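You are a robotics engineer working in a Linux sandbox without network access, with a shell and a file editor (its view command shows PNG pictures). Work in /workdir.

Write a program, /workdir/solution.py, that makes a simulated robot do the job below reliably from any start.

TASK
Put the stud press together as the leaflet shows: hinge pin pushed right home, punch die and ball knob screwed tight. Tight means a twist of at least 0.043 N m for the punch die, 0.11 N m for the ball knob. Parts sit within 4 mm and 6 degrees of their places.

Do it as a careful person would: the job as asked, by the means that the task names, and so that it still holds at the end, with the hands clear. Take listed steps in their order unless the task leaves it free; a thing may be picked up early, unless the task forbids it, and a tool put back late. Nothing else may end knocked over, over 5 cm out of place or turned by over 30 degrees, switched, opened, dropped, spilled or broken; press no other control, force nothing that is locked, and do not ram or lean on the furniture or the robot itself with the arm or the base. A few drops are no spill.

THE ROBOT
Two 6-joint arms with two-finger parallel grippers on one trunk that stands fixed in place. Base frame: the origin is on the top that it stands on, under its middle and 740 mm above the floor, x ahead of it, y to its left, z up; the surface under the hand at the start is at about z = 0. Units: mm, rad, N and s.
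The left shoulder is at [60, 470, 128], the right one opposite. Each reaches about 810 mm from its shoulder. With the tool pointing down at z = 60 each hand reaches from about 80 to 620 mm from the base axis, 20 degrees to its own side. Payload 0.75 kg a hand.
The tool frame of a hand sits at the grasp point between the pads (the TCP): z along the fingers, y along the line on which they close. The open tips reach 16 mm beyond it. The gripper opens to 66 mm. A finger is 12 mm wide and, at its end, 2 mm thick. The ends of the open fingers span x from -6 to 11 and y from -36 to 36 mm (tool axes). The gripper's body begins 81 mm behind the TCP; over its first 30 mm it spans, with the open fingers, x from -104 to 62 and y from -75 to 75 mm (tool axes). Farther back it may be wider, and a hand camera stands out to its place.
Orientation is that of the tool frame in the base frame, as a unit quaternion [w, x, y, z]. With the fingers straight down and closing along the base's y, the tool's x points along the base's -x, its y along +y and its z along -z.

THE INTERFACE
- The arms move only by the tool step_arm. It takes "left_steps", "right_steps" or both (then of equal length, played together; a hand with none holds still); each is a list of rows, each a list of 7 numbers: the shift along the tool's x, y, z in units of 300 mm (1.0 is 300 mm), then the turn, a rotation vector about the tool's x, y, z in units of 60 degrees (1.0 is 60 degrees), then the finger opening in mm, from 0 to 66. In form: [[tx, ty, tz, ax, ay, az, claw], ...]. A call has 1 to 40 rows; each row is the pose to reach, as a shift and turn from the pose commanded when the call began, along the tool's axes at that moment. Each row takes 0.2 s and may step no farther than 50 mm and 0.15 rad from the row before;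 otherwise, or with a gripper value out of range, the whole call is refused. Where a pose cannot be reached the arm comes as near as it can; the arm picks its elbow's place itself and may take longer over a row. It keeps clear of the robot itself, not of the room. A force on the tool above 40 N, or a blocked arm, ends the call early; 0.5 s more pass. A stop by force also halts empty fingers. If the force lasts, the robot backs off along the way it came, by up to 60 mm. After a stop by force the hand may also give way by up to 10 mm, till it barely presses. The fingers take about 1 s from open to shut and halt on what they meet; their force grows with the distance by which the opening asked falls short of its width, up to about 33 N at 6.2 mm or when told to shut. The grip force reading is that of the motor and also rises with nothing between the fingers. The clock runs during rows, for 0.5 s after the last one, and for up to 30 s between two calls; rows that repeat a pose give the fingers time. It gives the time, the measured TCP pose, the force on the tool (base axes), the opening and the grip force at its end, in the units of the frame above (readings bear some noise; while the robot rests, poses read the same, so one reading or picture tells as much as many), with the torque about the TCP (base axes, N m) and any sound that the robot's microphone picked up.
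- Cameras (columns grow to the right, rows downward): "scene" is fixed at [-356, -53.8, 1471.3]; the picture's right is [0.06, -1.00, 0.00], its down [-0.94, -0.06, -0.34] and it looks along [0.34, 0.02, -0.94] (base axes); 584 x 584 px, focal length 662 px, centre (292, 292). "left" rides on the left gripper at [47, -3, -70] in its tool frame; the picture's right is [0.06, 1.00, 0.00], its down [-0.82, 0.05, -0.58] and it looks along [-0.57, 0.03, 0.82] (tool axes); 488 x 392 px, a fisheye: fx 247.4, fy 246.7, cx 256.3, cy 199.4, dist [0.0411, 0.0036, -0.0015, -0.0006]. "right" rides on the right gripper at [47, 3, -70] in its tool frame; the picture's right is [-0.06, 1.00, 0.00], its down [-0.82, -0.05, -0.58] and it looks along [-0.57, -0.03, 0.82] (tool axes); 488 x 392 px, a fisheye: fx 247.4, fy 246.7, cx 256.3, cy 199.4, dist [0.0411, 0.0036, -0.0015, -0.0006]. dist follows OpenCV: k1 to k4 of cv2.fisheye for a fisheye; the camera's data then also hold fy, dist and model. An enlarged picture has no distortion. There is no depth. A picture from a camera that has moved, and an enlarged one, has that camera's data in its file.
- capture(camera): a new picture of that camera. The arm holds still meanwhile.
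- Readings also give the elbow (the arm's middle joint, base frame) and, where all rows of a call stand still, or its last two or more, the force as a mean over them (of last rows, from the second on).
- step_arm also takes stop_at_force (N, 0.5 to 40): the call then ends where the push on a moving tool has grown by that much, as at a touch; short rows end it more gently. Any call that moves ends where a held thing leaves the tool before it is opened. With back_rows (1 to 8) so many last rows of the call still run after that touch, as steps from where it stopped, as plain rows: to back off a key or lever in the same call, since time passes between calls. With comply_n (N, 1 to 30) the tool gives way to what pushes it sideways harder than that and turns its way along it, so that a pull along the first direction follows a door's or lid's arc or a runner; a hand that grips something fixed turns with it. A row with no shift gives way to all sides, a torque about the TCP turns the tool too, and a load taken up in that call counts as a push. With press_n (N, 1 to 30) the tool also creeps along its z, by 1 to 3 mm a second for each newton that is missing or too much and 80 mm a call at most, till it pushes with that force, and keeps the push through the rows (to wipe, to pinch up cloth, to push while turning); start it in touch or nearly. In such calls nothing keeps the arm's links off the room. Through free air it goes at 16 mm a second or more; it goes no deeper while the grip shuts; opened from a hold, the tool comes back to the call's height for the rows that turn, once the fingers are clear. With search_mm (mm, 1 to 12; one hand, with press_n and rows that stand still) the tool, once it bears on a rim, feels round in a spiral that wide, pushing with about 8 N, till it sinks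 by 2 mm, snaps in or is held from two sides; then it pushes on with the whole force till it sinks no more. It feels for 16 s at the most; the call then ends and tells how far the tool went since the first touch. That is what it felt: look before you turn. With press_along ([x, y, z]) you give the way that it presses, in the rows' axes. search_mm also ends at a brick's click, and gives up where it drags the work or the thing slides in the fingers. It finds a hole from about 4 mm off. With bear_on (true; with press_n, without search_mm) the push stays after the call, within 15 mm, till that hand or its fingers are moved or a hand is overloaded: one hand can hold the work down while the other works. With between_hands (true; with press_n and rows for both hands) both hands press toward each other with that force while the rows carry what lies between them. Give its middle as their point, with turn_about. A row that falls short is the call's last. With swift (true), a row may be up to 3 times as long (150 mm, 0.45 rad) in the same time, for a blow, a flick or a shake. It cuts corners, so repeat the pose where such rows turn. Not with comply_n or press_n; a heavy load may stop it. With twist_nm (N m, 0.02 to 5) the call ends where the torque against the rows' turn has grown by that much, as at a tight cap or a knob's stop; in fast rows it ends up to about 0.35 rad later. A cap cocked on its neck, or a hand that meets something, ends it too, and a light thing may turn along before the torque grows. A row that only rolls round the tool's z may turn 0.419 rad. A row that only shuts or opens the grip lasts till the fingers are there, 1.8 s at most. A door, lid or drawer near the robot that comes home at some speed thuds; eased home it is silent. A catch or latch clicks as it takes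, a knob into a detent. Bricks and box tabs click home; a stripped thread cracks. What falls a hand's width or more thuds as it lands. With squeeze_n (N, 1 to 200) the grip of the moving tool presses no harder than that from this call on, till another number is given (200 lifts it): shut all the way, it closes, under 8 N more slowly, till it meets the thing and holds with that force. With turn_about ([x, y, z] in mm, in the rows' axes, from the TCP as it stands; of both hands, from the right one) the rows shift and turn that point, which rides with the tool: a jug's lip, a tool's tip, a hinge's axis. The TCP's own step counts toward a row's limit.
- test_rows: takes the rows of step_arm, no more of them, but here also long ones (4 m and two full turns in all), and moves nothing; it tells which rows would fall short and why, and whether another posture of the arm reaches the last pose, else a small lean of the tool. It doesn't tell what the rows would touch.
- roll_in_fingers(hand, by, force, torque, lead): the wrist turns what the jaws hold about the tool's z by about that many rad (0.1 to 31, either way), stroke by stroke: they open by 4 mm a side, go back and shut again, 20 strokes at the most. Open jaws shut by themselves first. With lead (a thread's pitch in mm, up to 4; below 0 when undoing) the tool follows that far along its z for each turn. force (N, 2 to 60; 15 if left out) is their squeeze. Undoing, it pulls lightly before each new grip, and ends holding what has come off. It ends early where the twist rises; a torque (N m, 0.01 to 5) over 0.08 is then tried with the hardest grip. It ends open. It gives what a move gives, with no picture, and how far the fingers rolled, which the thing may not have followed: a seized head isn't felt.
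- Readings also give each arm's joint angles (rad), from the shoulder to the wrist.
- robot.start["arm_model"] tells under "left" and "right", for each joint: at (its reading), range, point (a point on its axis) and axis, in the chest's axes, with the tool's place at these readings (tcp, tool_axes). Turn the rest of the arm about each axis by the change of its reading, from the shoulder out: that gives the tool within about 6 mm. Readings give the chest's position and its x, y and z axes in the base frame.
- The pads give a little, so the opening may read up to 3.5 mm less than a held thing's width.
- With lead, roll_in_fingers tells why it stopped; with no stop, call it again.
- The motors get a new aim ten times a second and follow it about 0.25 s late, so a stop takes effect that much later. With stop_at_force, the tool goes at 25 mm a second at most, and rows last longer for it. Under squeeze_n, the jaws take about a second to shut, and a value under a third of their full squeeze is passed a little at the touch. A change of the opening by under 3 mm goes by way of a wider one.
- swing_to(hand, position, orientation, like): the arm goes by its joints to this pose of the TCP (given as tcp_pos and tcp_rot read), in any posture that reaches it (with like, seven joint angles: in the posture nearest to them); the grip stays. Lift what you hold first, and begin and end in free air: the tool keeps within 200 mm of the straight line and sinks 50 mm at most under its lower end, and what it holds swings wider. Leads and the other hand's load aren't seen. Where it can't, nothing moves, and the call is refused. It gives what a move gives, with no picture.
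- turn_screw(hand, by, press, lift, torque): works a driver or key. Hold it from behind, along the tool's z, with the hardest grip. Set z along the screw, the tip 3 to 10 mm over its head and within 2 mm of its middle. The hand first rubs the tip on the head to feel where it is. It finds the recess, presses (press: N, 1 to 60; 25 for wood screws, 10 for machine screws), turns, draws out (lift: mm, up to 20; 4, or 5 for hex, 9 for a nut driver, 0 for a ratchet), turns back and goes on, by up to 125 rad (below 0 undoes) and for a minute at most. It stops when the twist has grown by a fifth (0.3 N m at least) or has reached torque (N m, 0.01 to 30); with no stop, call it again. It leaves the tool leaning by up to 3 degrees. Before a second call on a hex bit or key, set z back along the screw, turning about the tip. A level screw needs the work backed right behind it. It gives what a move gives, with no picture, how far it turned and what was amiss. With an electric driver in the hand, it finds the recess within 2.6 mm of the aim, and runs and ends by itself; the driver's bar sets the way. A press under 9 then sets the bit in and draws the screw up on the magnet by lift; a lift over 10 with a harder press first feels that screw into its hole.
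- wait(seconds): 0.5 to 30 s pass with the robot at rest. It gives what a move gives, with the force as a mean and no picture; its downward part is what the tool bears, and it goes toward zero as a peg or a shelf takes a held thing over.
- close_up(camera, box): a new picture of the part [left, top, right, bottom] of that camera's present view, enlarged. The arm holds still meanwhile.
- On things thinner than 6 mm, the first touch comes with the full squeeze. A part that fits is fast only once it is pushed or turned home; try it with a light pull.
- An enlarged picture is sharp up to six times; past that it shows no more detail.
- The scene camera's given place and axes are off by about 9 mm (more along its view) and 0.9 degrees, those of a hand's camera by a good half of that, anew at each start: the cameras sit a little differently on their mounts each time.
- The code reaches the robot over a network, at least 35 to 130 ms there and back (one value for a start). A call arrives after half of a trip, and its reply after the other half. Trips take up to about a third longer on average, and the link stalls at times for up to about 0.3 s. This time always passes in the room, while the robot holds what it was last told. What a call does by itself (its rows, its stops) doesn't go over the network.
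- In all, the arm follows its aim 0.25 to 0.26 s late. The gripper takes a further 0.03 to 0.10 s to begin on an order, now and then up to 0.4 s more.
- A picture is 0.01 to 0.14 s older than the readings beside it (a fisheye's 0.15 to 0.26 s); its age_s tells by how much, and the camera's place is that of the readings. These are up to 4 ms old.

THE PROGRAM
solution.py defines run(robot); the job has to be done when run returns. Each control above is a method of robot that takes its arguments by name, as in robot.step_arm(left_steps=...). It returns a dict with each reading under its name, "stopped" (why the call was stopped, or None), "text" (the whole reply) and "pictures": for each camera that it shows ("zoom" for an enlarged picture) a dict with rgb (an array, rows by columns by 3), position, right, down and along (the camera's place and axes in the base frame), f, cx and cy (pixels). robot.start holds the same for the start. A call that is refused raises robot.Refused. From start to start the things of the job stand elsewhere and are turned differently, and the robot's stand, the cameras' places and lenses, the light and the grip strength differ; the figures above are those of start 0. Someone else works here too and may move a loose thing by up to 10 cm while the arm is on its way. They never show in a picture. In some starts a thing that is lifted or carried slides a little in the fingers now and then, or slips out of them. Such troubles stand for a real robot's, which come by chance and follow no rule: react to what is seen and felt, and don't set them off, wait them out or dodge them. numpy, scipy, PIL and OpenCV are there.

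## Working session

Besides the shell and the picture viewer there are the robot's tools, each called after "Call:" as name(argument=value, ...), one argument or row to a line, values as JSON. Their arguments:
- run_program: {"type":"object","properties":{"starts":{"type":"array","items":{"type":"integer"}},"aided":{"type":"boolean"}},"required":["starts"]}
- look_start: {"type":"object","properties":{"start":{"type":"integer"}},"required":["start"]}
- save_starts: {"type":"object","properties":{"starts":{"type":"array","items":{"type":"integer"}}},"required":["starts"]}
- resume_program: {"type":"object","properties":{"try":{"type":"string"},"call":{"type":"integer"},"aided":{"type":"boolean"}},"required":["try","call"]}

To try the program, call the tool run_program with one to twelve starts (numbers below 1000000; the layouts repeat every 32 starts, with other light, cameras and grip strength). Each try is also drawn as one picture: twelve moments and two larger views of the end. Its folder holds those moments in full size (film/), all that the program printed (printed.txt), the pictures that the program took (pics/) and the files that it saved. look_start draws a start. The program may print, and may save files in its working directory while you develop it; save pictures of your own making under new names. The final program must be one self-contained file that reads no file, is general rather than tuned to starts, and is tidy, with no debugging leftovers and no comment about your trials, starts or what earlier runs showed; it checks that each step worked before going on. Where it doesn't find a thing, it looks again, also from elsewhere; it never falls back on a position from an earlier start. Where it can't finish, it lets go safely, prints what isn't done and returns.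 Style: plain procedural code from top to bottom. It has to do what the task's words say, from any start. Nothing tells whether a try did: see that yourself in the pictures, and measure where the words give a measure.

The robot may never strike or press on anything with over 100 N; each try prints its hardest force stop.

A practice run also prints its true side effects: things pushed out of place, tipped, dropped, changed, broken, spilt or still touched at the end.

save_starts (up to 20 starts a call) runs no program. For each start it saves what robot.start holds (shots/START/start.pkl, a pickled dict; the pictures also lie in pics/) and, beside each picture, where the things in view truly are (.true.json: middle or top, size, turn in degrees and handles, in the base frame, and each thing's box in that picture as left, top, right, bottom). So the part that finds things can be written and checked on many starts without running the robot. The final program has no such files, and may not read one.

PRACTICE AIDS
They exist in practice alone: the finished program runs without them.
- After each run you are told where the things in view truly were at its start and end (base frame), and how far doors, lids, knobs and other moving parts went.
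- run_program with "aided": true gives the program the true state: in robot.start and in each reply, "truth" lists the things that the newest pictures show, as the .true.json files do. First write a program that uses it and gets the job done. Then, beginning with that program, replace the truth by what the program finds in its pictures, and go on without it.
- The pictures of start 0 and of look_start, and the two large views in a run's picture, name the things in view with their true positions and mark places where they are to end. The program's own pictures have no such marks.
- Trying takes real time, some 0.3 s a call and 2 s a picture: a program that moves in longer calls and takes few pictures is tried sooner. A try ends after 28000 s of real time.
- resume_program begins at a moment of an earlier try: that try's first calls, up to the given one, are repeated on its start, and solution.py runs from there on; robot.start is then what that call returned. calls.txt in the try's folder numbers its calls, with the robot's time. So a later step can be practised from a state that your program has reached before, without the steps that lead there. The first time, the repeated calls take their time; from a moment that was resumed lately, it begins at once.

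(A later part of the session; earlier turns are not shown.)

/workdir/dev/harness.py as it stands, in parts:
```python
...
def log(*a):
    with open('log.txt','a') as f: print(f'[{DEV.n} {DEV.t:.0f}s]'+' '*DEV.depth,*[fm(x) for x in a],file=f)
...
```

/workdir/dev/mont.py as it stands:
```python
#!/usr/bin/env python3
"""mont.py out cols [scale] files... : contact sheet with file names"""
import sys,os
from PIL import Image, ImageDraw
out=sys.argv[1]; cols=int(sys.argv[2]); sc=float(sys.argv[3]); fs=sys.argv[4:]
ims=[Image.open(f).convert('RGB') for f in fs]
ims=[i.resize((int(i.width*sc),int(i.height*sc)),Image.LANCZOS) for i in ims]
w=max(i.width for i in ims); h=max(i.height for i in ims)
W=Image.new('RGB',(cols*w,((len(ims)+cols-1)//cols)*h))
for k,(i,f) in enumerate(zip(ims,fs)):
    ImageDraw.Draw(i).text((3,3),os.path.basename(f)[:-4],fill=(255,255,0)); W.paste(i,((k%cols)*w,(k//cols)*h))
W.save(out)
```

```bash
cd /workdir && cat dev/harness.py dev/all.py dev/build.py dev/core.py dev/ed.py; cat /tmp/mv2.py
```

```text
import sys,traceback
DEV=SimpleNamespace(n=0,t=0,truth={},last=None,t0=time.time(),depth=0,cps=0)
def fm(x):
    if isinstance(x,(float,np.floating)): return round(float(x),2)
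    if isinstance(x,np.ndarray): return x.round(1).tolist() if x.size<8 else 'at'+str(x[:3,3].round(1).tolist()) if x.shape==(4,4) else f'<{x.shape}>'
    if isinstance(x,(list,tuple)): return [fm(y) for y in x] if len(x)<14 else '<list>'
    if isinstance(x,dict): return '<d>'
    if isinstance(x,SimpleNamespace): return '<g>'
    if isinstance(x,np.bool_): return bool(x)
    return x
def log(*a):
    with open('log.txt','a') as f: print(f'[{DEV.n} {DEV.t:.0f}s]'+' '*DEV.depth,*[fm(x) for x in a],file=f)
NAMES={'stud press frame':'frame','cup die':'cup','return spring':'spring','press lever':'lever','hinge pin':'pin','punch die':'punch','ball knob':'knob','stud press leaflet':'leaflet'}
def _note(r):
    for t in r.get('truth') or []: DEV.truth[NAMES.get(t['name'],t['name'])]=t
    if 't' in r: DEV.t=r['t']
    DEV.last=r
def extra(r): return [l for l in r['text'].split('\n') if l and not l.strip().startswith(('stops so far','left_','right_','chest','t:','left joints','right joints'))]
class Proxy:
    def __init__(s,r): s.r=r; s.start=r.start; s.Refused=r.Refused; _note(r.start)
    def __getattr__(s,k):
        def f(**kw):
            if DEV.t>DEV.max_t: raise Abort('out of time')
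            DEV.n+=1
            try: r=getattr(s.r,k)(**kw)
            except s.Refused as e: log('REFUSED',k,e,chain()); raise
            _note(r)
            if 'left_tcp_pos' in r:
                with open('moves.pkl','ab') as f: pickle.dump((DEV.n,k,kw,{a:b for a,b in r.items() if a not in('pictures','truth','text')}),f)
            if k not in('capture','close_up') and (extra(r) or r.get('stopped')): log('   >',k,str({a:b for a,b in kw.items() if 'steps' not in a}),r.get('stopped'),str([x for x in extra(r) if not r.get('stopped') or r['stopped'][:30] not in x]))
            return r
        return f
def chain(): return '>'.join(f.name for f in traceback.extract_stack() if f.name in globals() and f.name not in('run','finish','assemble','chain','g'))
class Abort(BaseException): pass
DEV.max_setbacks=6; DEV.max_t=3000; DEV.setbacks=0
def _sb(s,m):
    Exception.__init__(s,m); log('!!! SETBACK',m,chain()); DEV.setbacks+=1
    if DEV.setbacks>=DEV.max_setbacks: raise Abort('too many setbacks')
Setback.__init__=_sb
_as_view=as_view
def as_view(hand,picture):
    v=_as_view(hand,picture); v['n']=DEV.n
    os.makedirs('views',exist_ok=True)
    pickle.dump(dict(v,rgb=picture['rgb'],truth=dict(DEV.truth),world=dict(world),arms={h:dict(vars(a)) for h,a in arms.items()}),open(f'views/{DEV.n:04d}.pkl','wb'))
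    return v
def checkpoint(tag,**more):
    pickle.dump(dict(n=DEV.n,arms={h:vars(a) for h,a in arms.items()},world=world,survey=vars(survey),truth=DEV.truth,more=more,mounted=list(mounted),mislaid=mislaid),open(f'cp_{tag}.pkl','wb')); log('CHECKPOINT',tag,'call',DEV.n,'real',round(time.time()-DEV.t0),'cpu',round(time.process_time()))
def restore(path):
    d=pickle.load(open(path,'rb')); DEV.n=d['n']; DEV.truth=d['truth']
    for h in HANDS: vars(arms[h]).update(d['arms'][h])
    world.clear(); world.update(d['world']); vars(survey).update(d['survey']); mounted[:]=d.get('mounted',[]); mislaid.update(d.get('mislaid',{}))
    return d['more']
def st(h,tag='',ref=None):
    a=arms[h]; T=tool_pose(h); F=world['frame']
    log(tag,h[0],'tcp(frame)',apply(inv(F),T[:3,3]).round(1),'lag',(offset(T,tool_pose(h,a.goal))*[1,1,1,57,57,57]).round(1),'F',(a.force@F[:3,:3]).round(1),'T',(a.torque@F[:3,:3]).round(2),'gap',a.gap,a.squeeze)
def true_frame():
    t=DEV.truth['frame']; return standing(*t['centre'][:2],0,(t['yaw']-90)*DEG)@inv(FRAME_MIDDLE)
def start(robot,cp=None):
    link.robot=Proxy(robot)
    if 'left_tcp_pos' in robot.start: take_readings(robot.start)
    S=pickle.load(open(os.path.dirname(cp)+'/lens.pkl','rb')) if cp else {h:{k:v for k,v in robot.start['pictures'][h].items() if k!='rgb'} for h in HANDS}
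    DEV.lens=S; pickle.dump(S,open('lens.pkl','wb'))
    if cp:
        m=restore(cp)
        if "left_tcp_pos" in robot.start: take_readings(robot.start)
        return m
    for h in HANDS: as_view(h,robot.start['pictures'][h])
def report(h):
    log(h,'offs',(arms[h].errors[JOINT_LINKS]*57.3).round(2),'mount',(arms[h].errors[-6:]*[1,1,1,57,57,57]).round(1),'frame err',(offset(true_frame(),world['frame'])[[0,1,5]]*[1,1,57]).round(1) if 'frame' in DEV.truth else '',str([(round(float(s['share']),2),round(float(s['misfit']),1)) for s in survey.sightings if s['hand']==h]))
def tr(n):
    if n not in DEV.truth or 'frame' not in DEV.truth: return ''
    t=DEV.truth[n]; return f"TRUE {t['centre']} in frame {apply(inv(true_frame()),t['centre']).round(1).tolist()} yaw {t['yaw']} tilt {t['tilt']}"
def rel(*names):
    link.robot.capture(camera='scene')
    for n in names: log('   ',n,tr(n))
def held(h):
    a=arms[h]
    if not a.held: return ''
    o=off_place(a.held,held_pose(h)); return f"{a.held} aside {o[0]:.1f} gap {o[1]:.1f} tilt {o[2]/DEG:.1f} lag {(offset(tool_pose(h),tool_pose(h,a.goal))[:3]@world['frame'][:3,:3]).round(1)} fingers {a.gap}"
def traced(name,after=lambda r,*a,**k: r,enter=False):
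    f=globals()[name]
    def g(*a,**k):
        if enter: log('>>',name,*[x for x in a if not isinstance(x,(np.ndarray,SimpleNamespace)) or getattr(x,'size',99)<4]); DEV.depth+=1
        try: r=f(*a,**k)
        finally: DEV.depth-=enter
        if after: log(name,after(r,*a,**k))
        return r
    globals()[name]=g
    for k_,v in STEPS.items():
        if v is f: STEPS[k_]=g
def where(n):
    if n not in world: return None
    o=off_place(n,world[n]) if n in PLACES else (99,0,0)
    return (apply(world[n],MODELS[n]['middle']),'z',world[n][:3,2].round(2).tolist(),f'aside {o[0]:.1f} gap {o[1]:.1f} tilt {o[2]/DEG:.1f}' if o[0]<25 else '',tr(n))
traced('spot',lambda r,n,*a,**k:str((n,[(round(float(x[1]),2),round(float(x[2]),2),apply(x[3],MODELS[n]['middle']).round().tolist()) for x in r[:2]])))
traced('look_closely',lambda r,n,*a:(n,r,where(n)))
traced('inspect',lambda r,n,*a:(n,r,where(n)))
traced('still_there',lambda r,n,*a:(n,r))
traced('search_frame',lambda r,*a:(r,round(float(survey.sightings[-1]['share']),2) if r else '',(world['frame']@PIVOT)[:2,3] if r else '',azimuth(world['frame'][:3,0])/DEG if r else ''))
traced('choose_grasp',lambda r,n,T:(n,r[0],(r[2].price,r[2].opening,'tool z',r[1][:3,2]) if r[2] else ''))
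traced('plan_frame',lambda r:(r[0],r[1]/DEG,r[2]))
traced('take',lambda r,h,*a:(arms[h].gap,arms[h].squeeze),True)
traced('gauge',lambda r,h,*a,**k:held(h))
traced('hover',lambda r,h,*a,**k:held(h))
traced('feed',lambda r,h,*a,**k:held(h))
traced('work_pin_in',lambda r,h,*a,**k:held(h))
traced('thread_in',lambda r,h,*a,**k:held(h),True)
traced('slot_lever',lambda r,h,*a,**k:held(h),True)
traced('roll',lambda r,h,a,*b,**k:(h,a,'q5',arms[h].q[5],'T',float(arms[h].torque@tool_pose(h)[:3,2]),'gap',arms[h].gap,arms[h].squeeze,'tcp',apply(inv(world['frame']),tool_pose(h)[:3,3])))
traced('gap_seen'); traced('ram_lift'); traced('show_hole',lambda r,h:r/DEG); traced('circle',lambda r,h,t,a,rad:(h,rad))
traced('find_hole',lambda r,*a:None if r is None else r.round(2).tolist())
for _n in 'make_room seek set_frame drag_frame turn_frame restage put_down locate screw_home clear_hands let_go bring fit_cup fit_spring fit_ram fit_punch fit_lever fit_pin fit_knob straighten_lever reach_for_knob'.split(): traced(_n,None,True)
def checkpointed(name,tag):
    f=globals()[name]
    def g(*a,**k):
        r=f(*a,**k); DEV.cps+=1; checkpoint(tag(*a)); return r
    globals()[name]=g
_look_round=look_round
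def look_round():
    first='leaflet' not in world; _look_round()
    if first: report('left'); report('right'); checkpoint('seen')
checkpointed('set_frame',lambda:'frame')
_note_frame=note_frame
def note_frame(T):
    _note_frame(T)
    if sys._getframe(1).f_code.co_name=='assemble': checkpoint(mounted[-1])
_home_in=home_in
def home_in(name,views,guesses,shifts,doubt,cameras=None,slack=1.0):
    T,sh=_home_in(name,views,guesses,shifts,doubt,cameras,slack)
    if len(views)<=2:
        log('     fit',name,[v['n'] for v in views],round(float(sh),2),'moved',(offset(guesses[0],T)*[1,1,1,57,57,57]).round(1))
        os.makedirs('fits',exist_ok=True)
        for v,c in zip(views,cameras or [camera_pose(v) for v in views]): cv2.imwrite(f'fits/{v["n"]:04d}_{name}.jpg',draw(v,c,[(MODELS[name],T)],1,scr=screens(v,[name])))
    return T,sh
_settle=settle
def settle(hand,target,within=0.8,tries=6,weights=(1,1,1),pivot=np.eye(4)):
    n=DEV.n; m0=offset(tool_pose(hand)@pivot,target@pivot); r=_settle(hand,target,within,tries,weights,pivot); m=offset(tool_pose(hand)@pivot,target@pivot)
    with open('settle.txt','a') as f: print(n,hand[0],within,tries,DEV.n-n,r,round(norm(m0[:3]*weights),1),round(norm(m[:3]*weights),1),arms[hand].drag.round(2),file=f)
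    return r
def whole(robot,cp=None):
    start(robot,cp)
    try: finish(robot)
    except Abort as e: log('ABORT',str(e)); print('ABORT',e); DEV.max_t=1e9
    except Exception: log(traceback.format_exc()); print(traceback.format_exc()[-300:])
    log('END',mounted,'real',round(time.time()-DEV.t0),'cpu',round(time.process_time())); rel(*PLACES)

def sway_(): return (inv(world['frame'])@place_of('knob'))[:3,3].round(1).tolist()
traced('anchors_for',lambda r,n,v:(n,r[1],sway_() if n in('knob',) else ''))
_swing=swing_straight
def swing_straight(h):
    log('swing from',sway_(),tr('knob'),'tcp',apply(inv(world['frame']),tool_pose(h)[:3,3])); _swing(h); link.robot.capture(camera='scene'); log('swung',tr('knob'),'tcp',apply(inv(world['frame']),tool_pose(h)[:3,3]))
traced('lever_sway',lambda r,h:(r,sway_(),tr('knob')))
traced('probe',lambda r,h,*a:(r,held(h)))
def run(robot): whole(robot)
import glob,sys
s=''.join(open(f).read() for f in sorted(glob.glob('/workdir/src/[a-z]_*.py')))
if len(sys.argv)>1: s+=''.join(open(f'/workdir/dev/{n}.py').read() for n in ['tools','harness']+sys.argv[1:])
compile(s,'solution.py','exec'); open('/workdir/solution.py','w').write(s); print(len(s.split('\n')),'lines')
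import glob,pickle,sys,time,os,json
for _f in sorted(glob.glob('/workdir/src/[a-z]_*.py')): exec(compile(open(_f).read(),_f,'exec'))
exec(open('/workdir/dev/tools.py').read())
def load(run,n=None,state=True):
    if n is None: return [load(run,int(f[-8:-4]),False) for f in sorted(glob.glob(f'/workdir/runs/{run}/views/*.pkl'))]
    v=pickle.load(open(f'/workdir/runs/{run}/views/{n:04d}.pkl','rb')); v['raw']=v['rgb']; v['rgb']=balanced(v['rgb'],list(v['arms'][v['hand']].get('greens',[])))
    if state: setstate(v)
    return v
def setstate(v):
    for h in HANDS: vars(arms[h]).update(v['arms'][h])
    world.clear(); world.update(v['world'])
def setcp(run,tag):
    d=pickle.load(open(f'/workdir/runs/{run}/cp_{tag}.pkl','rb'))
    for h in HANDS: vars(arms[h]).update(d['arms'][h])
    world.clear(); world.update(d['world']); vars(survey).update(d['survey']); mounted[:]=d.get('mounted',[])
    if 'job' in globals(): vars(job).update(d['job'])
    if int(run[:3])<=15:
        for g in survey.sightings: g['pose']=g['pose']@shift(0,0,-1.8)
        adjust()
    return d
def tframe(v): t=v['truth']['frame']; return standing(*t['centre'][:2],0,(t['yaw']-90)*DEG)@inv(FRAME_MIDDLE)
def label(im,t): cv2.putText(im,str(t),(4,16),0,0.55,(0,255,255),2); return im
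def logged(run):
    V={v['n']:v for v in load(run)}; out={}
    for l in open(f'/workdir/runs/{run}/log.txt'):
        w=l.split()
        if len(w)>3 and w[3]=='sweep': out.setdefault(w[2],[]).append(V[int(w[0][1:])])
        if len(w)>3 and w[2]=='close': out.setdefault(w[3],[]).append(V[int(w[0][1:])])
    return out
def pic(v,sc=1,t=''): return label(cv2.resize(np.clip(v['rgb'],0,255).astype(np.uint8)[...,::-1].copy(),None,fx=sc,fy=sc,interpolation=cv2.INTER_AREA),t)
def sub(f,a,b,n=1):
    f='/workdir/'+f; s=open(f).read(); assert s.count(a)>=1,(f,a); open(f,'w').write(s.replace(a,b) if n==0 else s.replace(a,b,n))
def cut(f,a,b,new):
    f='/workdir/'+f; s=open(f).read(); i=s.index(a); j=s.index(b,i+1) if b else len(s); open(f,'w').write(s[:i]+new+s[j:])
def add(f,t): open('/workdir/'+f,'a').write(t)
import pickle,sys,numpy as np
np.set_printoptions(precision=2,suppress=True,linewidth=200)
run,a,b=sys.argv[1],int(sys.argv[2]),int(sys.argv[3]); h=sys.argv[4] if len(sys.argv)>4 else 'left'
f=open(f'/workdir/runs/{run}/moves.pkl','rb')
while 1:
    try: n,k,kw,r=pickle.load(f)
    except EOFError: break
    if a<=n<=b and k not in('capture','close_up'): print(n,len(kw.get(h+'_steps',[])),r[h+'_tcp_pos'],'q',np.delete(r[h+'_joint angles'],2),'F',r[h+'_contact_force'],'T',r[h+'_torque'],r[h+'_finger_gap'],r.get('stopped') or '')
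```

```bash
cd /workdir && grep -n "" runs/053_start18/log.txt | sed -n 175,240p | cut -c1-200; cd runs/053_start18/fits && python3 /workdir/dev/mont.py /tmp/m.png 4 0.7 0308_punch.jpg 0320_punch.jpg 0321_punch.jpg 0327_punch.jpg 0328_punch.jpg 0334_punch.jpg 0335_punch.jpg 0349_ram.jpg; cd /workdir; python3 /tmp/mv2.py 053_start18 305 352
```

```text
175:[280 581s] >> fit_punch
176:[280 581s]  choose_grasp ['punch', inf, '']
177:[280 581s]  >> restage punch
178:[280 581s]   >> take left punch
179:[282 593s]         fit punch [282] 0.83 moved [-1.0, -0.6, -1.5, -0.0, -0.1, -0.4]
180:[288 600s]   take [13.8, 17.5]
181:[289 602s]   >> put_down left
182:[294 611s]         fit frame [294] 0.87 moved [-0.3, -0.5, 2.2, -0.1, 0.2, 0.0]
183:[294 611s]    anchors_for ['punch', [0.15], '']
184:[294 611s]         fit punch [294] 0.83 moved [-0.6, -0.5, 1.4, 0.0, 0.1, 0.0]
185:[294 611s]    gauge punch aside 1.3 gap -126.6 tilt 0.4 lag [-0.2  0.5  0.9] fingers 13.8
186:[296 613s]    >> let_go left
187:[299 617s]   >> locate punch
188:[304 630s]         fit punch [301, 304] 0.76 moved [1.5, 0.0, 0.1, -0.0, 0.1, -0.6]
189:[304 630s]    look_closely ['punch', True, [[203.0, -24.8, 201.8], 'z', [-0.0, -0.0, -1.0], 'aside 1.6 gap -116.7 tilt 0.1', 'TRUE [200.0, -28.0, 203.0] in frame [-1.6, 0.5, 203.0] yaw -79.0 tilt 
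190:[304 630s]  choose_grasp ['punch', 9.3, [0.0, 29, 'tool z', [-0.8, -0.6, -0.2]]]
191:[304 630s]  >> take left punch
192:[308 641s]        fit punch [308] 0.62 moved [-2.3, -1.4, 2.0, -0.0, -0.2, -0.1]
193:[316 650s]  take [13.8, 19.6]
194:[317 652s]  >> bring left 16
195:[321 664s]       fit frame [320] 0.63 moved [3.0, 0.4, 0.2, 0.0, 0.0, 0.0]
196:[321 664s]       fit frame [321] 0.59 moved [1.7, -3.2, 0.1, 0.2, 0.0, 0.0]
197:[321 664s]  anchors_for ['punch', [0.15, 0.15], '']
198:[321 664s]       fit punch [320, 321] 0.41 moved [-2.0, -0.4, 0.5, 2.0, -1.8, 0.0]
199:[321 664s]       fit punch [320, 321] 0.38 moved [0.2, 5.0, 11.1, 1.1, -2.0, -0.1]
200:[321 664s]  gauge punch aside 3.6 gap 9.7 tilt 2.1 lag [-4.4 -3.  -5.7] fingers 13.5
201:[326 671s]  hover punch aside 2.7 gap 18.0 tilt 0.6 lag [ 2.3 -1.9  4.5] fingers 13.8
202:[328 671s]       fit frame [327] 0.55 moved [3.3, 0.4, 0.5, -0.0, 0.1, 0.0]
203:[328 671s]       fit frame [328] 0.62 moved [1.5, -2.2, -0.1, 0.2, 0.1, 0.1]
204:[328 671s]  anchors_for ['punch', [0.15, 0.15], '']
205:[328 671s]       fit punch [327, 328] 0.26 moved [0.0, 0.5, -3.3, 0.8, -0.7, -0.0]
206:[328 671s]       fit punch [327, 328] 0.48 moved [7.6, 8.6, 12.5, 0.1, 0.1, 0.0]
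207:[328 671s]  gauge punch aside 13.7 gap 5.4 tilt 0.7 lag [ 2.3 -1.9  4.5] fingers 13.8
208:[333 677s]  hover punch aside 3.8 gap 9.8 tilt 0.1 lag [-1.3 -3.3 -2.3] fingers 13.8
209:[335 677s]       fit frame [334] 0.6 moved [1.2, 0.1, 0.6, 0.1, 0.2, -0.0]
210:[335 677s]       fit frame [335] 0.61 moved [1.2, -2.1, 0.1, 0.3, 0.1, 0.2]
211:[335 677s]  anchors_for ['punch', [0.15, 0.15], '']
212:[335 677s]       fit punch [334, 335] 0.42 moved [-1.0, -2.2, -0.7, 1.7, -1.8, -0.0]
213:[335 677s]       fit punch [334, 335] 0.32 moved [0.5, 4.6, 12.8, -0.2, -1.0, -0.1]
214:[335 677s]  gauge punch aside 2.8 gap 10.5 tilt 2.4 lag [-1.3 -3.3 -2.3] fingers 13.8
215:[340 683s]  hover punch aside 3.7 gap 10.3 tilt 0.0 lag [-2.7 -2.4 -2.3] fingers 13.8
216:[342 690s]       fit ram [342] 0.9 moved [0.5, 0.0, -0.3, 0.1, 0.1, 0.3]
217:[348 697s]  hover punch aside 6.8 gap 7.8 tilt 0.8 lag [-1.4 -6.7  3.8] fingers 13.8
218:[349 697s]       fit frame [349] 0.62 moved [-0.4, -0.8, -0.5, -0.1, 0.2, 0.1]
219:[349 697s]       fit ram [349] 0.79 moved [0.0, 0.1, 0.8, 0.0, 0.1, 0.3]
220:[349 697s]  ram_lift 0.75
221:[355 704s]  >> screw_home right 200 0.12 0 30
222:[356 706s]   roll ['right', -2.6, 'q5', -2.6, 'T', 0.06, 'gap', 40.0, 0.0, 'tcp', [0.6, -0.9, 192.1]]
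223:[360 724s]   roll ['right', 5.31, 'q5', 2.69, 'T', -0.11, 'gap', 25.7, 33.0, 'tcp', [-1.1, 1.1, 191.7]]
224:[363 730s]   roll ['right', -5.28, 'q5', -2.59, 'T', 0.08, 'gap', 39.8, 0.1, 'tcp', [-0.6, 1.7, 191.5]]
225:[366 746s]   roll ['right', 5.31, 'q5', 2.68, 'T', -0.11, 'gap', 25.7, 32.7, 'tcp', [1.0, 0.5, 191.8]]
226:[369 751s]   roll ['right', -5.28, 'q5', -2.59, 'T', 0.03, 'gap', 39.8, 0.1, 'tcp', [1.6, 0.6, 192.2]]
227:[372 766s]   roll ['right', 5.31, 'q5', 2.68, 'T', -0.08, 'gap', 25.7, 33.0, 'tcp', [0.6, -0.4, 192.4]]
228:[375 772s]   roll ['right', -5.27, 'q5', -2.6, 'T', 0.13, 'gap', 39.8, 0.1, 'tcp', [0.9, -0.3, 192.7]]
229:[380 788s]   roll ['right', 5.31, 'q5', 2.7, 'T', -0.13, 'gap', 25.7, 33.1, 'tcp', [-0.1, 0.6, 192.6]]
230:[383 793s]   roll ['right', -5.3, 'q5', -2.59, 'T', 0.06, 'gap', 39.8, 0.1, 'tcp', [0.3, 1.3, 193.2]]
231:[388 806s]   roll ['right', 5.31, 'q5', 2.69, 'T', -0.1, 'gap', 25.7, 33.3, 'tcp', [0.4, -0.5, 193.4]]
232:[391 812s]   roll ['right', -5.3, 'q5', -2.59, 'T', 0.13, 'gap', 39.8, 0.0, 'tcp', [0.8, -0.6, 193.6]]
233:[396 825s]   roll ['right', 5.31, 'q5', 2.7, 'T', -0.08, 'gap', 25.7, 33.3, 'tcp', [0.8, -0.2, 194.1]]
234:[399 831s]   roll ['right', -5.31, 'q5', -2.59, 'T', 0.07, 'gap', 39.8, 0.1, 'tcp', [0.3, -0.3, 194.3]]
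235:[404 849s]   roll ['right', 5.31, 'q5', 2.69, 'T', -0.12, 'gap', 26.0, 33.3, 'tcp', [0.3, 0.6, 189.9]]
236:[407 854s]   roll ['right', -5.29, 'q5', -2.59, 'T', 0.11, 'gap', 39.8, 0.0, 'tcp', [0.8, 0.3, 189.8]]
237:[410 866s]   roll ['right', 5.32, 'q5', 2.69, 'T', -0.09, 'gap', 25.7, 33.1, 'tcp', [0.3, 0.1, 193.8]]
238:[413 872s]   roll ['right', -5.28, 'q5', -2.6, 'T', 0.05, 'gap', 39.8, 0.0, 'tcp', [0.5, -0.0, 194.2]]
239:[418 890s]   roll ['right', 5.3, 'q5', 2.69, 'T', -0.09, 'gap', 26.0, 32.7, 'tcp', [-0.7, 1.0, 187.9]]
240:[421 896s]   roll ['right', -5.3, 'q5', -2.59, 'T', 0.04, 'gap', 40.0, 0.1, 'tcp', [-1.1, 0.7, 187.7]]
305 36 [246.9, 8.8, 213.3] q [ 0.78  0.53  1.43  1.38  1.62 -1.96] F [-0.3, -0.3, 2.7] T [0.05, -0.18, 0.07] 29.4 
306 2 [248.1, 6.4, 211.0] q [ 0.78  0.53  1.45  1.41  1.61 -1.95] F [1.0, -0.3, 2.7] T [0.03, -0.1, -0.11] 29.4 
307 2 [248.1, 6.3, 211.0] q [ 0.78  0.53  1.45  1.42  1.61 -1.97] F [-2.8, 2.4, -0.1] T [0.14, -0.04, 0.11] 29.4 
309 5 [214.4, -21.3, 210.1] q [ 0.87  0.53  1.44  1.42  1.53 -1.95] F [-0.1, 0.5, -2.8] T [0.01, -0.09, -0.17] 29.4 
310 2 [214.6, -21.5, 210.7] q [ 0.87  0.53  1.44  1.42  1.53 -1.95] F [2.8, -3.3, -3.1] T [-0.05, 0.01, 0.13] 29.4 
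311 2 [212.9, -19.3, 209.9] q [ 0.87  0.53  1.43  1.41  1.54 -1.95] F [-1.5, 1.1, -2.7] T [-0.1, -0.05, 0.15] 29.4 
312 2 [213.7, -20.4, 210.5] q [ 0.87  0.53  1.43  1.42  1.54 -1.95] F [2.3, -1.9, -2.0] T [0.02, -0.07, -0.13] 29.4 
313 2 [210.1, -24.0, 209.8] q [ 0.88  0.53  1.44  1.42  1.52 -1.96] F [7.1, -6.5, -1.5] T [0.08, -0.03, -0.13] 29.4 
314 2 [209.8, -23.8, 207.8] q [ 0.89  0.53  1.44  1.42  1.52 -1.94] F [4.6, -6.0, -2.5] T [-0.11, 0.04, -0.05] 29.4 
315 2 [208.8, -23.8, 209.1] q [ 0.89  0.53  1.44  1.42  1.52 -1.95] F [5.4, -5.9, -2.8] T [0.11, -0.08, 0.1] 29.4 
316 2 [208.0, -23.1, 210.8] q [ 0.89  0.53  1.44  1.42  1.53 -1.95] F [2.5, -2.1, -0.8] T [0.01, -0.07, 0.06] 13.8 
317 7 [208.3, -23.4, 240.7] q [ 0.89  0.49  1.4   1.42  1.54 -1.86] F [0.6, 0.3, -4.4] T [-0.09, -0.06, 0.14] 13.8 
318 33 [216.1, -23.5, 78.6] q [ 0.88  0.68  1.69  1.6   1.34 -2.35] F [-2.0, 6.4, 5.5] T [0.07, 0.01, -0.12] 13.8 
319 0 [215.2, -24.9, 78.8] q [ 0.88  0.68  1.69  1.6   1.33 -2.36] F [0.6, 1.7, 4.4] T [0.08, 0.0, -0.08] 13.5 
322 2 [214.6, -25.7, 78.0] q [ 0.88  0.7   1.69  1.64  1.36 -2.37] F [3.4, -1.0, 6.7] T [0.1, -0.09, 0.08] 13.5 
323 2 [211.5, -26.2, 76.0] q [ 0.89  0.7   1.7   1.65  1.36 -2.38] F [3.6, -4.2, 5.6] T [-0.09, 0.09, 0.04] 13.5 
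324 2 [210.1, -24.4, 75.7] q [ 0.89  0.7   1.7   1.64  1.36 -2.38] F [-0.7, -2.0, 6.5] T [-0.09, -0.11, 0.13] 13.8 
325 2 [208.8, -23.0, 74.9] q [ 0.89  0.7   1.7   1.63  1.37 -2.37] F [2.3, -4.8, 6.9] T [-0.13, 0.07, -0.01] 13.8 
326 2 [211.8, -20.9, 70.0] q [ 0.88  0.7   1.71  1.63  1.35 -2.38] F [1.5, -2.4, 4.0] T [-0.01, 0.09, -0.07] 13.8 
329 4 [207.9, -30.0, 65.9] q [ 0.9   0.72  1.7   1.66  1.34 -2.4 ] F [-2.3, 9.5, 10.9] T [0.2, -0.1, 0.02] 13.8 
330 2 [208.0, -30.5, 65.9] q [ 0.9   0.73  1.69  1.66  1.35 -2.4 ] F [-0.9, 13.8, 13.9] T [0.39, -0.05, 0.02] 13.8 
331 2 [207.9, -30.7, 65.9] q [ 0.9   0.73  1.69  1.67  1.35 -2.4 ] F [1.9, 16.4, 17.6] T [0.5, 0.04, -0.08] 13.8 
332 2 [207.9, -30.9, 65.8] q [ 0.9   0.73  1.69  1.66  1.35 -2.4 ] F [0.2, 18.7, 19.3] T [0.2, 0.13, -0.15] 13.8 
333 2 [207.8, -31.1, 65.8] q [ 0.9   0.73  1.69  1.66  1.34 -2.39] F [2.5, 19.6, 20.1] T [0.16, 0.2, -0.33] 13.8 
336 2 [208.1, -31.2, 66.0] q [ 0.9   0.74  1.69  1.69  1.37 -2.42] F [5.0, 18.9, 21.6] T [0.71, -0.17, -0.04] 13.8 
337 2 [208.2, -31.2, 66.0] q [ 0.9   0.74  1.69  1.7   1.38 -2.42] F [3.9, 18.6, 24.2] T [0.65, -0.17, -0.05] 13.8 
338 2 [208.3, -31.2, 66.0] q [ 0.9   0.75  1.69  1.7   1.38 -2.42] F [4.3, 20.3, 24.5] T [0.23, 0.09, -0.25] 13.8 
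339 2 [208.1, -31.5, 66.0] q [ 0.9   0.75  1.69  1.69  1.38 -2.41] F [6.6, 18.6, 25.1] T [0.31, 0.18, -0.28] 13.8 
340 2 [208.0, -31.5, 66.0] q [ 0.9   0.75  1.69  1.69  1.38 -2.41] F [9.3, 15.5, 27.4] T [0.7, 0.04, -0.19] 13.8 
341 0 [207.8, -31.6, 66.1] q [ 0.9   0.74  1.69  1.7   1.38 -2.42] F [9.0, 16.6, 27.0] T [0.66, 0.02, -0.22] 13.8 
343 4 [202.7, -33.8, 66.4] q [ 0.92  0.73  1.71  1.69  1.34 -2.42] F [10.2, 3.1, 12.1] T [0.12, -0.08, -0.16] 13.8 
344 2 [193.9, -35.3, 67.0] q [ 0.93  0.73  1.71  1.7   1.35 -2.42] F [5.8, 0.5, 9.7] T [0.09, -0.37, -0.03] 13.8 
345 4 [191.7, -33.3, 67.6] q [ 0.93  0.73  1.72  1.7   1.36 -2.41] F [6.4, -7.1, 4.5] T [0.05, -0.39, -0.03] 13.8 
346 4 [191.3, -31.1, 67.4] q [ 0.93  0.73  1.72  1.69  1.37 -2.41] F [0.4, -3.8, 1.8] T [-0.06, -0.22, 0.05] 13.8 
347 4 [196.4, -30.4, 66.8] q [ 0.92  0.73  1.71  1.69  1.36 -2.41] F [-2.0, -0.2, 1.3] T [0.04, 0.03, -0.13] 13.8 
348 3 [210.6, -27.9, 68.2] q [ 0.9   0.73  1.71  1.7   1.36 -2.41] F [-0.5, -0.7, -1.0] T [0.1, -0.06, -0.02] 13.8 
350 5 [211.0, -26.1, 69.5] q [ 0.89  0.72  1.72  1.69  1.36 -2.39] F [4.2, -6.3, -5.5] T [-0.14, 0.03, -0.03] 13.8 
351 0 [211.0, -25.9, 70.0] q [ 0.89  0.71  1.72  1.69  1.36 -2.39] F [4.2, -5.9, -5.6] T [-0.13, 0.05, -0.04] 13.8 
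352 0 [211.0, -25.9, 70.0] q [ 0.89  0.71  1.72  1.69  1.36 -2.39] F [3.8, -4.7, -5.1] T [-0.12, 0.01, -0.06] 13.8 
```

View /tmp/m.png

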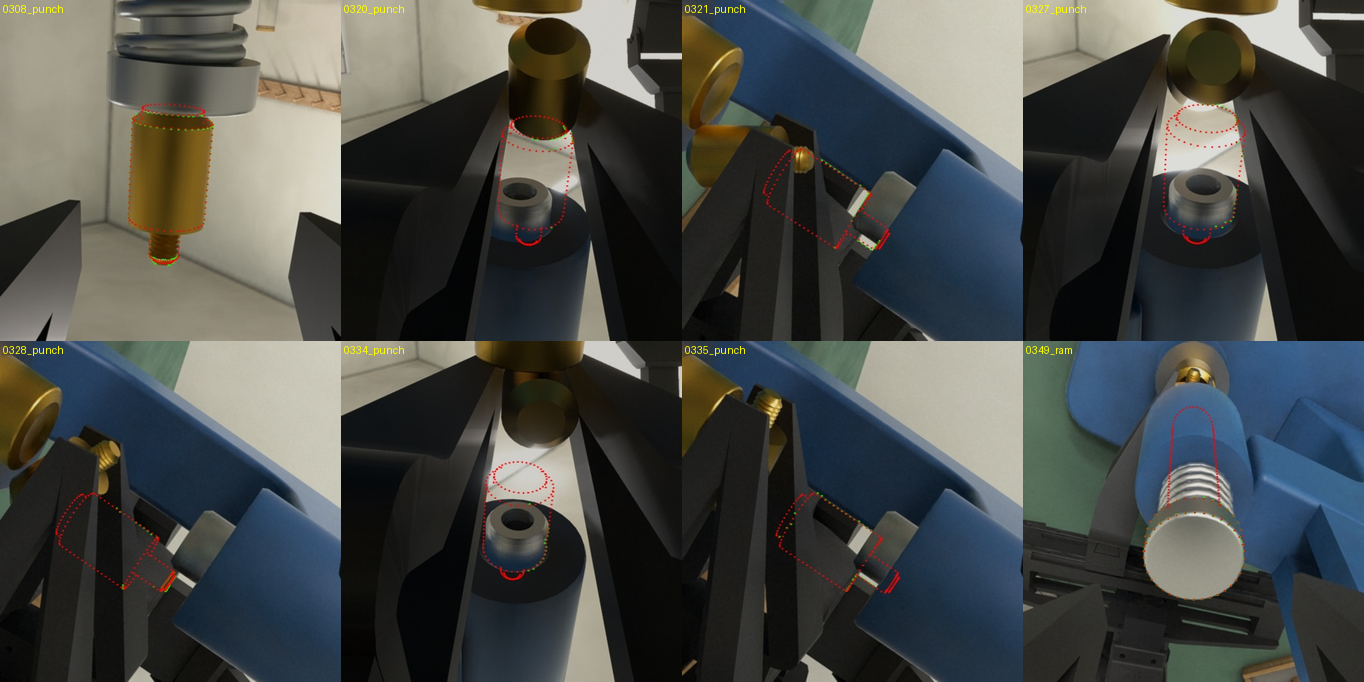

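```bash
cd /workdir && cat > /tmp/gs.py <<'E'
import glob,re,collections,numpy as np
D=collections.defaultdict(list)
for f in sorted(glob.glob('runs/05[123]_*/log.txt')):
    L=open(f).read().split('\n')
    for i,l in enumerate(L):
        m=re.search(r'\]\s+gauge (\w+) ',l)
        if m:
            sh=[];j=i-1
            while True:
                k=re.search(r'fit '+m[1]+r' \[([\d, ]+)\] ([\d.]+)',L[j])
                if not k: break
                sh.append(float(k[2])); nv=len(k[1].split(',')); j-=1
            sh=sh[::-1]
            if sh: D[m[1],nv].append((sh[-1] if sh[-1]>sh[0]+.1 else sh[0],f[5:-8],l.split()[0][1:]))
for k,v in sorted(D.items()):
    v.sort(); print(k,len(v),np.percentile([x[0] for x in v],[5,10,25,50]).round(2),[f'{a}:{b}@{c}' for a,b,c in v[:12]])
E
python3 /tmp/gs.py; grep -h "hover punch" runs/05[123]_*/log.txt | awk '{print $6,$8}' | awk '$2<9' | sort -n | tail -12 | tr '\n' ';'
```

```text
('cup', 2) 41 [0.65 0.68 0.7  0.73] ['0.62:051_start71@126', '0.64:052_start110@324', '0.65:051_start77@128', '0.66:053_start19@126', '0.68:053_start21@132', '0.68:053_start26@149', '0.69:052_start105@106', '0.7:051_start64@185', '0.7:051_start65@151', '0.7:051_start67@164', '0.7:051_start74@103', '0.7:052_start110@331']
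('knob', 2) 74 [0.7  0.72 0.78 0.86] ['0.66:052_start110@1065', '0.67:052_start110@1058', '0.69:051_start72@529', '0.69:053_start17@570', '0.71:052_start102@661', '0.71:053_start24@458', '0.71:053_start24@466', '0.72:051_start64@623', '0.72:052_start105@736', '0.72:052_start98@680', '0.74:052_start96@727', '0.74:053_start21@514']
('lever', 1) 54 [0.86 0.9  0.94 0.97] ['0.79:053_start21@438', '0.84:053_start25@380', '0.85:051_start70@394', '0.87:052_start96@513', '0.89:052_start96@506', '0.9:053_start27@434', '0.91:053_start18@677', '0.91:053_start24@366', '0.91:053_start27@431', '0.92:051_start67@414', '0.92:053_start18@671', '0.93:052_start105@660']
('lever', 2) 32 [0.76 0.77 0.82 0.87] ['0.75:051_start70@374', '0.75:052_start98@536', '0.76:052_start96@590', '0.77:053_start25@372', '0.78:053_start27@409', '0.79:053_start23@451', '0.8:051_start71@392', '0.8:053_start24@351', '0.83:051_start67@395', '0.83:052_start109@755', '0.83:053_start21@417', '0.84:053_start22@388']
('pin', 1) 100 [0.56 0.62 0.71 0.79] ['0.47:053_start26@444', '0.51:053_start26@424', '0.52:053_start26@469', '0.54:053_start26@474', '0.55:053_start26@509', '0.56:053_start26@428', '0.59:051_start70@401', '0.59:051_start70@417', '0.6:053_start26@418', '0.61:053_start26@486', '0.62:051_start65@475', '0.64:051_start70@495']
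('punch', 1) 30 [0.6  0.62 0.73 0.81] ['0.5:053_start17@329', '0.58:053_start25@247', '0.62:052_start102@294', '0.62:052_start111@388', '0.64:051_start75@265', '0.67:053_start18@492', '0.72:053_start24@234', '0.73:051_start73@258', '0.73:052_start105@320', '0.73:052_start110@627', '0.74:051_start70@219', '0.75:051_start71@254']
('punch', 2) 45 [0.42 0.47 0.52 0.55] ['0.41:051_start64@377', '0.41:053_start18@321', '0.42:053_start18@335', '0.44:053_start27@274', '0.47:051_start71@285', '0.48:053_start18@328', '0.49:051_start71@278', '0.5:052_start105@349', '0.5:053_start17@354', '0.51:053_start24@258', '0.51:053_start24@262', '0.52:051_start73@289']
('ram', 2) 151 [0.68 0.71 0.75 0.82] ['0.62:053_start20@205', '0.63:053_start16@320', '0.63:053_start22@186', '0.64:053_start20@280', '0.65:053_start20@189', '0.66:053_start17@219', '0.66:053_start20@196', '0.67:053_start20@230', '0.68:052_start102@195', '0.69:052_start102@188', '0.69:053_start17@203', '0.69:053_start20@212']
('spring', 2) 46 [0.55 0.57 0.6  0.64] ['0.51:052_start105@140', '0.53:052_start98@231', '0.54:052_start110@405', '0.57:051_start67@196', '0.57:053_start16@455', '0.58:052_start110@412', '0.59:052_start111@207', '0.6:051_start72@189', '0.6:052_start105@146', '0.6:053_start16@136', '0.6:053_start18@189', '0.6:053_start20@154']
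0.6 3.3;0.6 3.4;0.6 3.9;0.6 4.0;0.7 3.5;0.7 3.9;0.8 2.6;0.8 3.2;0.9 3.9;1.1 2.4;1.1 6.3;6.8 7.8;
```

```bash
cd /workdir && grep -h "SETBACK" runs/053_*/log.txt -H | sed 's/runs.053_//; s/.log.txt//' | cut -c1-190; grep -n "" runs/053_start18/log.txt | grep -A70 ">> fit_knob" | cut -c1-190 | grep -v "fit lever\|anchors_for\|roll" | head -70
```

```text
start16:[388 662s]   !!! SETBACK the ram does not go in whole>fit_ram>thread_in>_sb
start16:[417 718s]   !!! SETBACK the spring has left its place whole>fit_ram>thread_in>line_up>follow_spring>_sb
start16:[479 821s]  !!! SETBACK the ram slipped out of the left hand whole>fit_ram>fetch>lift>slide>drive>send>_sb
start16:[558 964s]  !!! SETBACK the ram does not sit right whole>fit_ram>confirm>_sb
start16:[609 1063s]   !!! SETBACK the punch slipped out of the left hand whole>fit_punch>bring>go_to_best>drive>send>_sb
start16:[638 1130s]    !!! SETBACK the punch slipped out of the left hand whole>fit_punch>fetch>stage>restage>put_down>go_to_best>drive>send>_sb
start17:[261 620s]    !!! SETBACK the fingers missed the punch whole>fit_punch>fetch>stage>restage>take>close_on>_sb
start17:[284 680s]    !!! SETBACK the fingers missed the punch whole>fit_punch>fetch>stage>restage>take>close_on>_sb
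start17:[305 718s]    !!! SETBACK the fingers missed the punch whole>fit_punch>fetch>stage>restage>take>close_on>_sb
start18:[468 1024s]  !!! SETBACK the punch does not sit right whole>fit_punch>confirm>_sb
start18:[760 1699s]    !!! SETBACK the knob is not where it was whole>fit_knob>fetch>stage>restage>take>last_look>_sb
start18:[912 2049s]  !!! SETBACK the knob does not sit right whole>fit_knob>confirm>_sb
start20:[370 622s]  !!! SETBACK the ram sticks whole>fit_ram>feed>_sb
start20:[398 688s]   !!! SETBACK the spring has left its place whole>fit_ram>thread_in>line_up>follow_spring>_sb
start20:[478 860s]   !!! SETBACK the ram slipped out of the left hand whole>fit_ram>bring>go_to_best>drive>send>_sb
start20:[632 1604s]   !!! SETBACK not found: ram whole>locate>seek>_sb
start20:[751 2148s]    !!! SETBACK the ram is not where it was whole>fit_ram>fetch>stage>restage>take>last_look>_sb
start20:[899 2824s]   !!! SETBACK not found: ram whole>locate>seek>_sb
start21:[601 1321s]  !!! SETBACK the knob does not sit right whole>fit_knob>confirm>_sb
start23:[242 555s]    !!! SETBACK the punch slipped out of the right hand whole>fit_punch>fetch>stage>restage>put_down>go_to_best>drive>send>_sb
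start23:[272 643s]   !!! SETBACK the punch slipped out of the left hand whole>fit_punch>bring>go_to_best>drive>send>_sb
start27:[369 815s]    !!! SETBACK the lever slipped out of the right hand whole>fit_lever>slot_lever>bring>go_to_best>drive>send>_sb
480:[757 1682s] >> fit_knob
481:[757 1682s]  choose_grasp ['knob', inf, '']
482:[757 1682s]  >> restage knob
483:[757 1682s]   >> take right knob
484:[760 1699s]         fit knob [760] 0.44 moved [2.3, -1.0, -0.2, 0.0, 0.0, -0.0]
485:[760 1699s]    !!! SETBACK the knob is not where it was whole>fit_knob>fetch>stage>restage>take>last_look>_sb
486:[760 1699s] >> clear_hands
487:[765 1709s] search_frame [True, 0.83, [172.6, 11.8], -50.85]
488:[765 1709s] >> locate knob
489:[771 1727s]       fit knob [768, 771] 0.82 moved [-0.2, 0.1, -1.3, 0.0, -0.0, 0.2]
490:[771 1727s]  find_hole None
491:[771 1727s]  find_hole None
492:[771 1727s]  look_closely ['knob', True, [[3.6, -92.1, 17.8], 'z', [-0.0, -0.0, 1.0], '', 'TRUE [3.0, -95.0, 16.0] in frame [-73.5, -195.3, 16.0] yaw -71.0 tilt 0']]
493:[771 1727s] >> fit_knob
494:[771 1727s]  choose_grasp ['knob', inf, '']
495:[771 1727s]  >> restage knob
496:[771 1727s]   >> take right knob
497:[776 1746s]         fit knob [776] 0.57 moved [1.4, -0.2, -0.1, 0.0, 0.0, -0.0]
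498:[782 1753s]   take [31.2, 20.1]
499:[783 1755s]   >> put_down right
500:[790 1770s]    >> let_go right
501:[793 1774s]   >> locate knob
502:[797 1780s]         fit knob [795, 797] 0.93 moved [-0.4, 0.3, -0.2, -0.0, -0.0, 0.2]
503:[797 1780s]    find_hole None
504:[797 1780s]    find_hole None
505:[797 1780s]    look_closely ['knob', True, [[389.2, -399.5, 15.3], 'z', [0.0, 0.0, 1.0], '', 'TRUE [389.0, -403.0, 16.0] in frame [408.8, -89.2, 16.0] yaw -89.0 tilt 0']]
506:[797 1780s]  choose_grasp ['knob', 6.83, [0.0, 50, 'tool z', [-0.0, -0.0, -1.0]]]
507:[797 1780s]  >> take right knob
508:[799 1783s]        fit knob [799] 0.92 moved [-0.6, 0.1, -0.1, -0.0, -0.0, -0.0]
509:[807 1792s]  take [31.2, 19.6]
510:[811 1807s]       fit knob [811] 0.98 moved [1.7, 1.3, 2.8, 0.0, -0.0, 0.1]
511:[811 1807s]  find_hole [0.19, 0.93, 0.33]
512:[811 1807s]  show_hole 0.19
513:[811 1807s]  >> bring right 40
514:[814 1819s]  >> thread_in right 11.3 [8] [[294.6, -138.1, 263.7], 45]
519:[817 1823s]        fit knob [815, 817] 0.88 moved [3.5, 0.0, -0.1, 0.0, -0.1, -0.1]
520:[817 1823s]   gauge knob aside 3.1 gap 23.5 tilt 0.2 lag [-0.3  0.5 -1. ] fingers 29.1
521:[822 1830s]   hover knob aside 1.1 gap 15.1 tilt 0.2 lag [-0.1  0.1  1. ] fingers 29.1
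526:[825 1835s]        fit knob [823, 825] 0.98 moved [0.5, 0.9, 0.1, -0.0, 0.0, 0.0]
527:[825 1835s]   gauge knob aside 0.2 gap 14.6 tilt 0.2 lag [0.2 0.7 0.7] fingers 29.1
528:[825 1835s]   hover knob aside 0.2 gap 14.6 tilt 0.2 lag [0.2 0.7 0.7] fingers 29.1
529:[826 1838s]   probe [True, 'knob aside 0.8 gap 6.6 tilt 0.7 lag [-2.9 -0.8 -1.4] fingers 28.9']
534:[829 1846s]        fit knob [827, 829] 0.96 moved [-0.4, -1.4, -0.0, -0.0, -0.0, -0.0]
535:[829 1846s]   gauge knob aside 0.3 gap 7.0 tilt 0.7 lag [-2.3 -0.7 -1.5] fingers 28.9
536:[829 1846s]   gap_seen 7.02
537:[829 1846s]  thread_in knob aside 1.5 gap 6.3 tilt 0.7 lag [-2.3 -0.7 -1.5] fingers 28.9
538:[829 1846s]  swing from [146.8, -1.0, 265.1] TRUE [296.0, -151.0, 269.0] in frame [154.4, -2.8, 269.0] yaw 43.0 tilt 61 tcp [152.6, -4.0, 269.8]
539:[831 1849s]  swung TRUE [298.0, -149.0, 268.0] in frame [154.1, -0.0, 268.0] yaw 44.0 tilt 62 tcp [152.9, -1.6, 269.3]
540:[831 1849s]  >> screw_home right 24 0.14 1.0 56
557:[887 2008s]      > step_arm {'twist_nm': 0.14} stopped in row 9 (right hand): the torque grew by the amount asked; the commanded pose is now the measured one []
560:[892 2015s]      > step_arm {'twist_nm': 0.14} stopped in row 3 (right hand): the torque grew by the amount asked; the commanded pose is now the measured one []
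563:[900 2024s]      > step_arm {'twist_nm': 0.14} stopped in row 3 (right hand): the torque grew by the amount asked; the commanded pose is now the measured one []
--
590:[922 2069s] >> fit_knob
591:[922 2069s]  >> reach_for_knob right
592:[925 2079s]        fit knob [925] 1.0 moved [-0.2, 0.1, 0.4, -0.0, -0.0, -0.0]
593:[933 2087s]  >> screw_home right 24 0.14 1.0 56
595:[939 2095s]      > step_arm {'twist_nm': 0.14} stopped in row 3 (right hand): the torque grew by the amount asked; the commanded pose is now the measured one []
598:[945 2102s]      > step_arm {'twist_nm': 0.14} stopped in row 3 (right hand): the torque grew by the amount asked; the commanded pose is now the measured one []
600:[948 2107s]  >> locate knob
605:[952 2112s]        fit knob [950, 952] 0.81 moved [0.1, -0.5, 0.3, -0.0, 0.0, -0.0]
606:[952 2112s]        fit knob [950, 952] 0.71 moved [-3.1, 3.4, -2.6, -0.0, 0.0, -0.0]
607:[952 2112s]        fit knob [950, 952] 0.45 moved [-5.7, 5.8, -4.7, -0.0, 0.0, -0.0]
608:[952 2112s]   inspect ['knob', True, [[292.8, -142.5, 265.4], 'z', [0.54, -0.69, 0.48], 'aside 0.2 gap 0.6 tilt 0.0', 'TRUE [292.0, -147.0, 266.0] in frame [148.8, -3.4, 266.0] yaw 42.0 
609:[952 2112s] CHECKPOINT knob call 952 real 2695 cpu 221
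610:[952 2112s] >> straighten_lever
611:[956 2123s]       fit frame [954] 0.82 moved [-1.9, -1.1, -0.3, -0.2, 0.3, 0.1]
612:[956 2123s]       fit frame [956] 0.85 moved [-1.6, 0.0, 0.0, -0.1, 0.1, 0.2]
614:[956 2123s]  lever_sway [3.37, [147.0, -3.4, 264.8], 'TRUE [292.0, -147.0, 266.0] in frame [148.8, -3.4, 266.0] yaw 42.0 tilt 61']
615:[956 2123s]  >> reach_for_knob right
```

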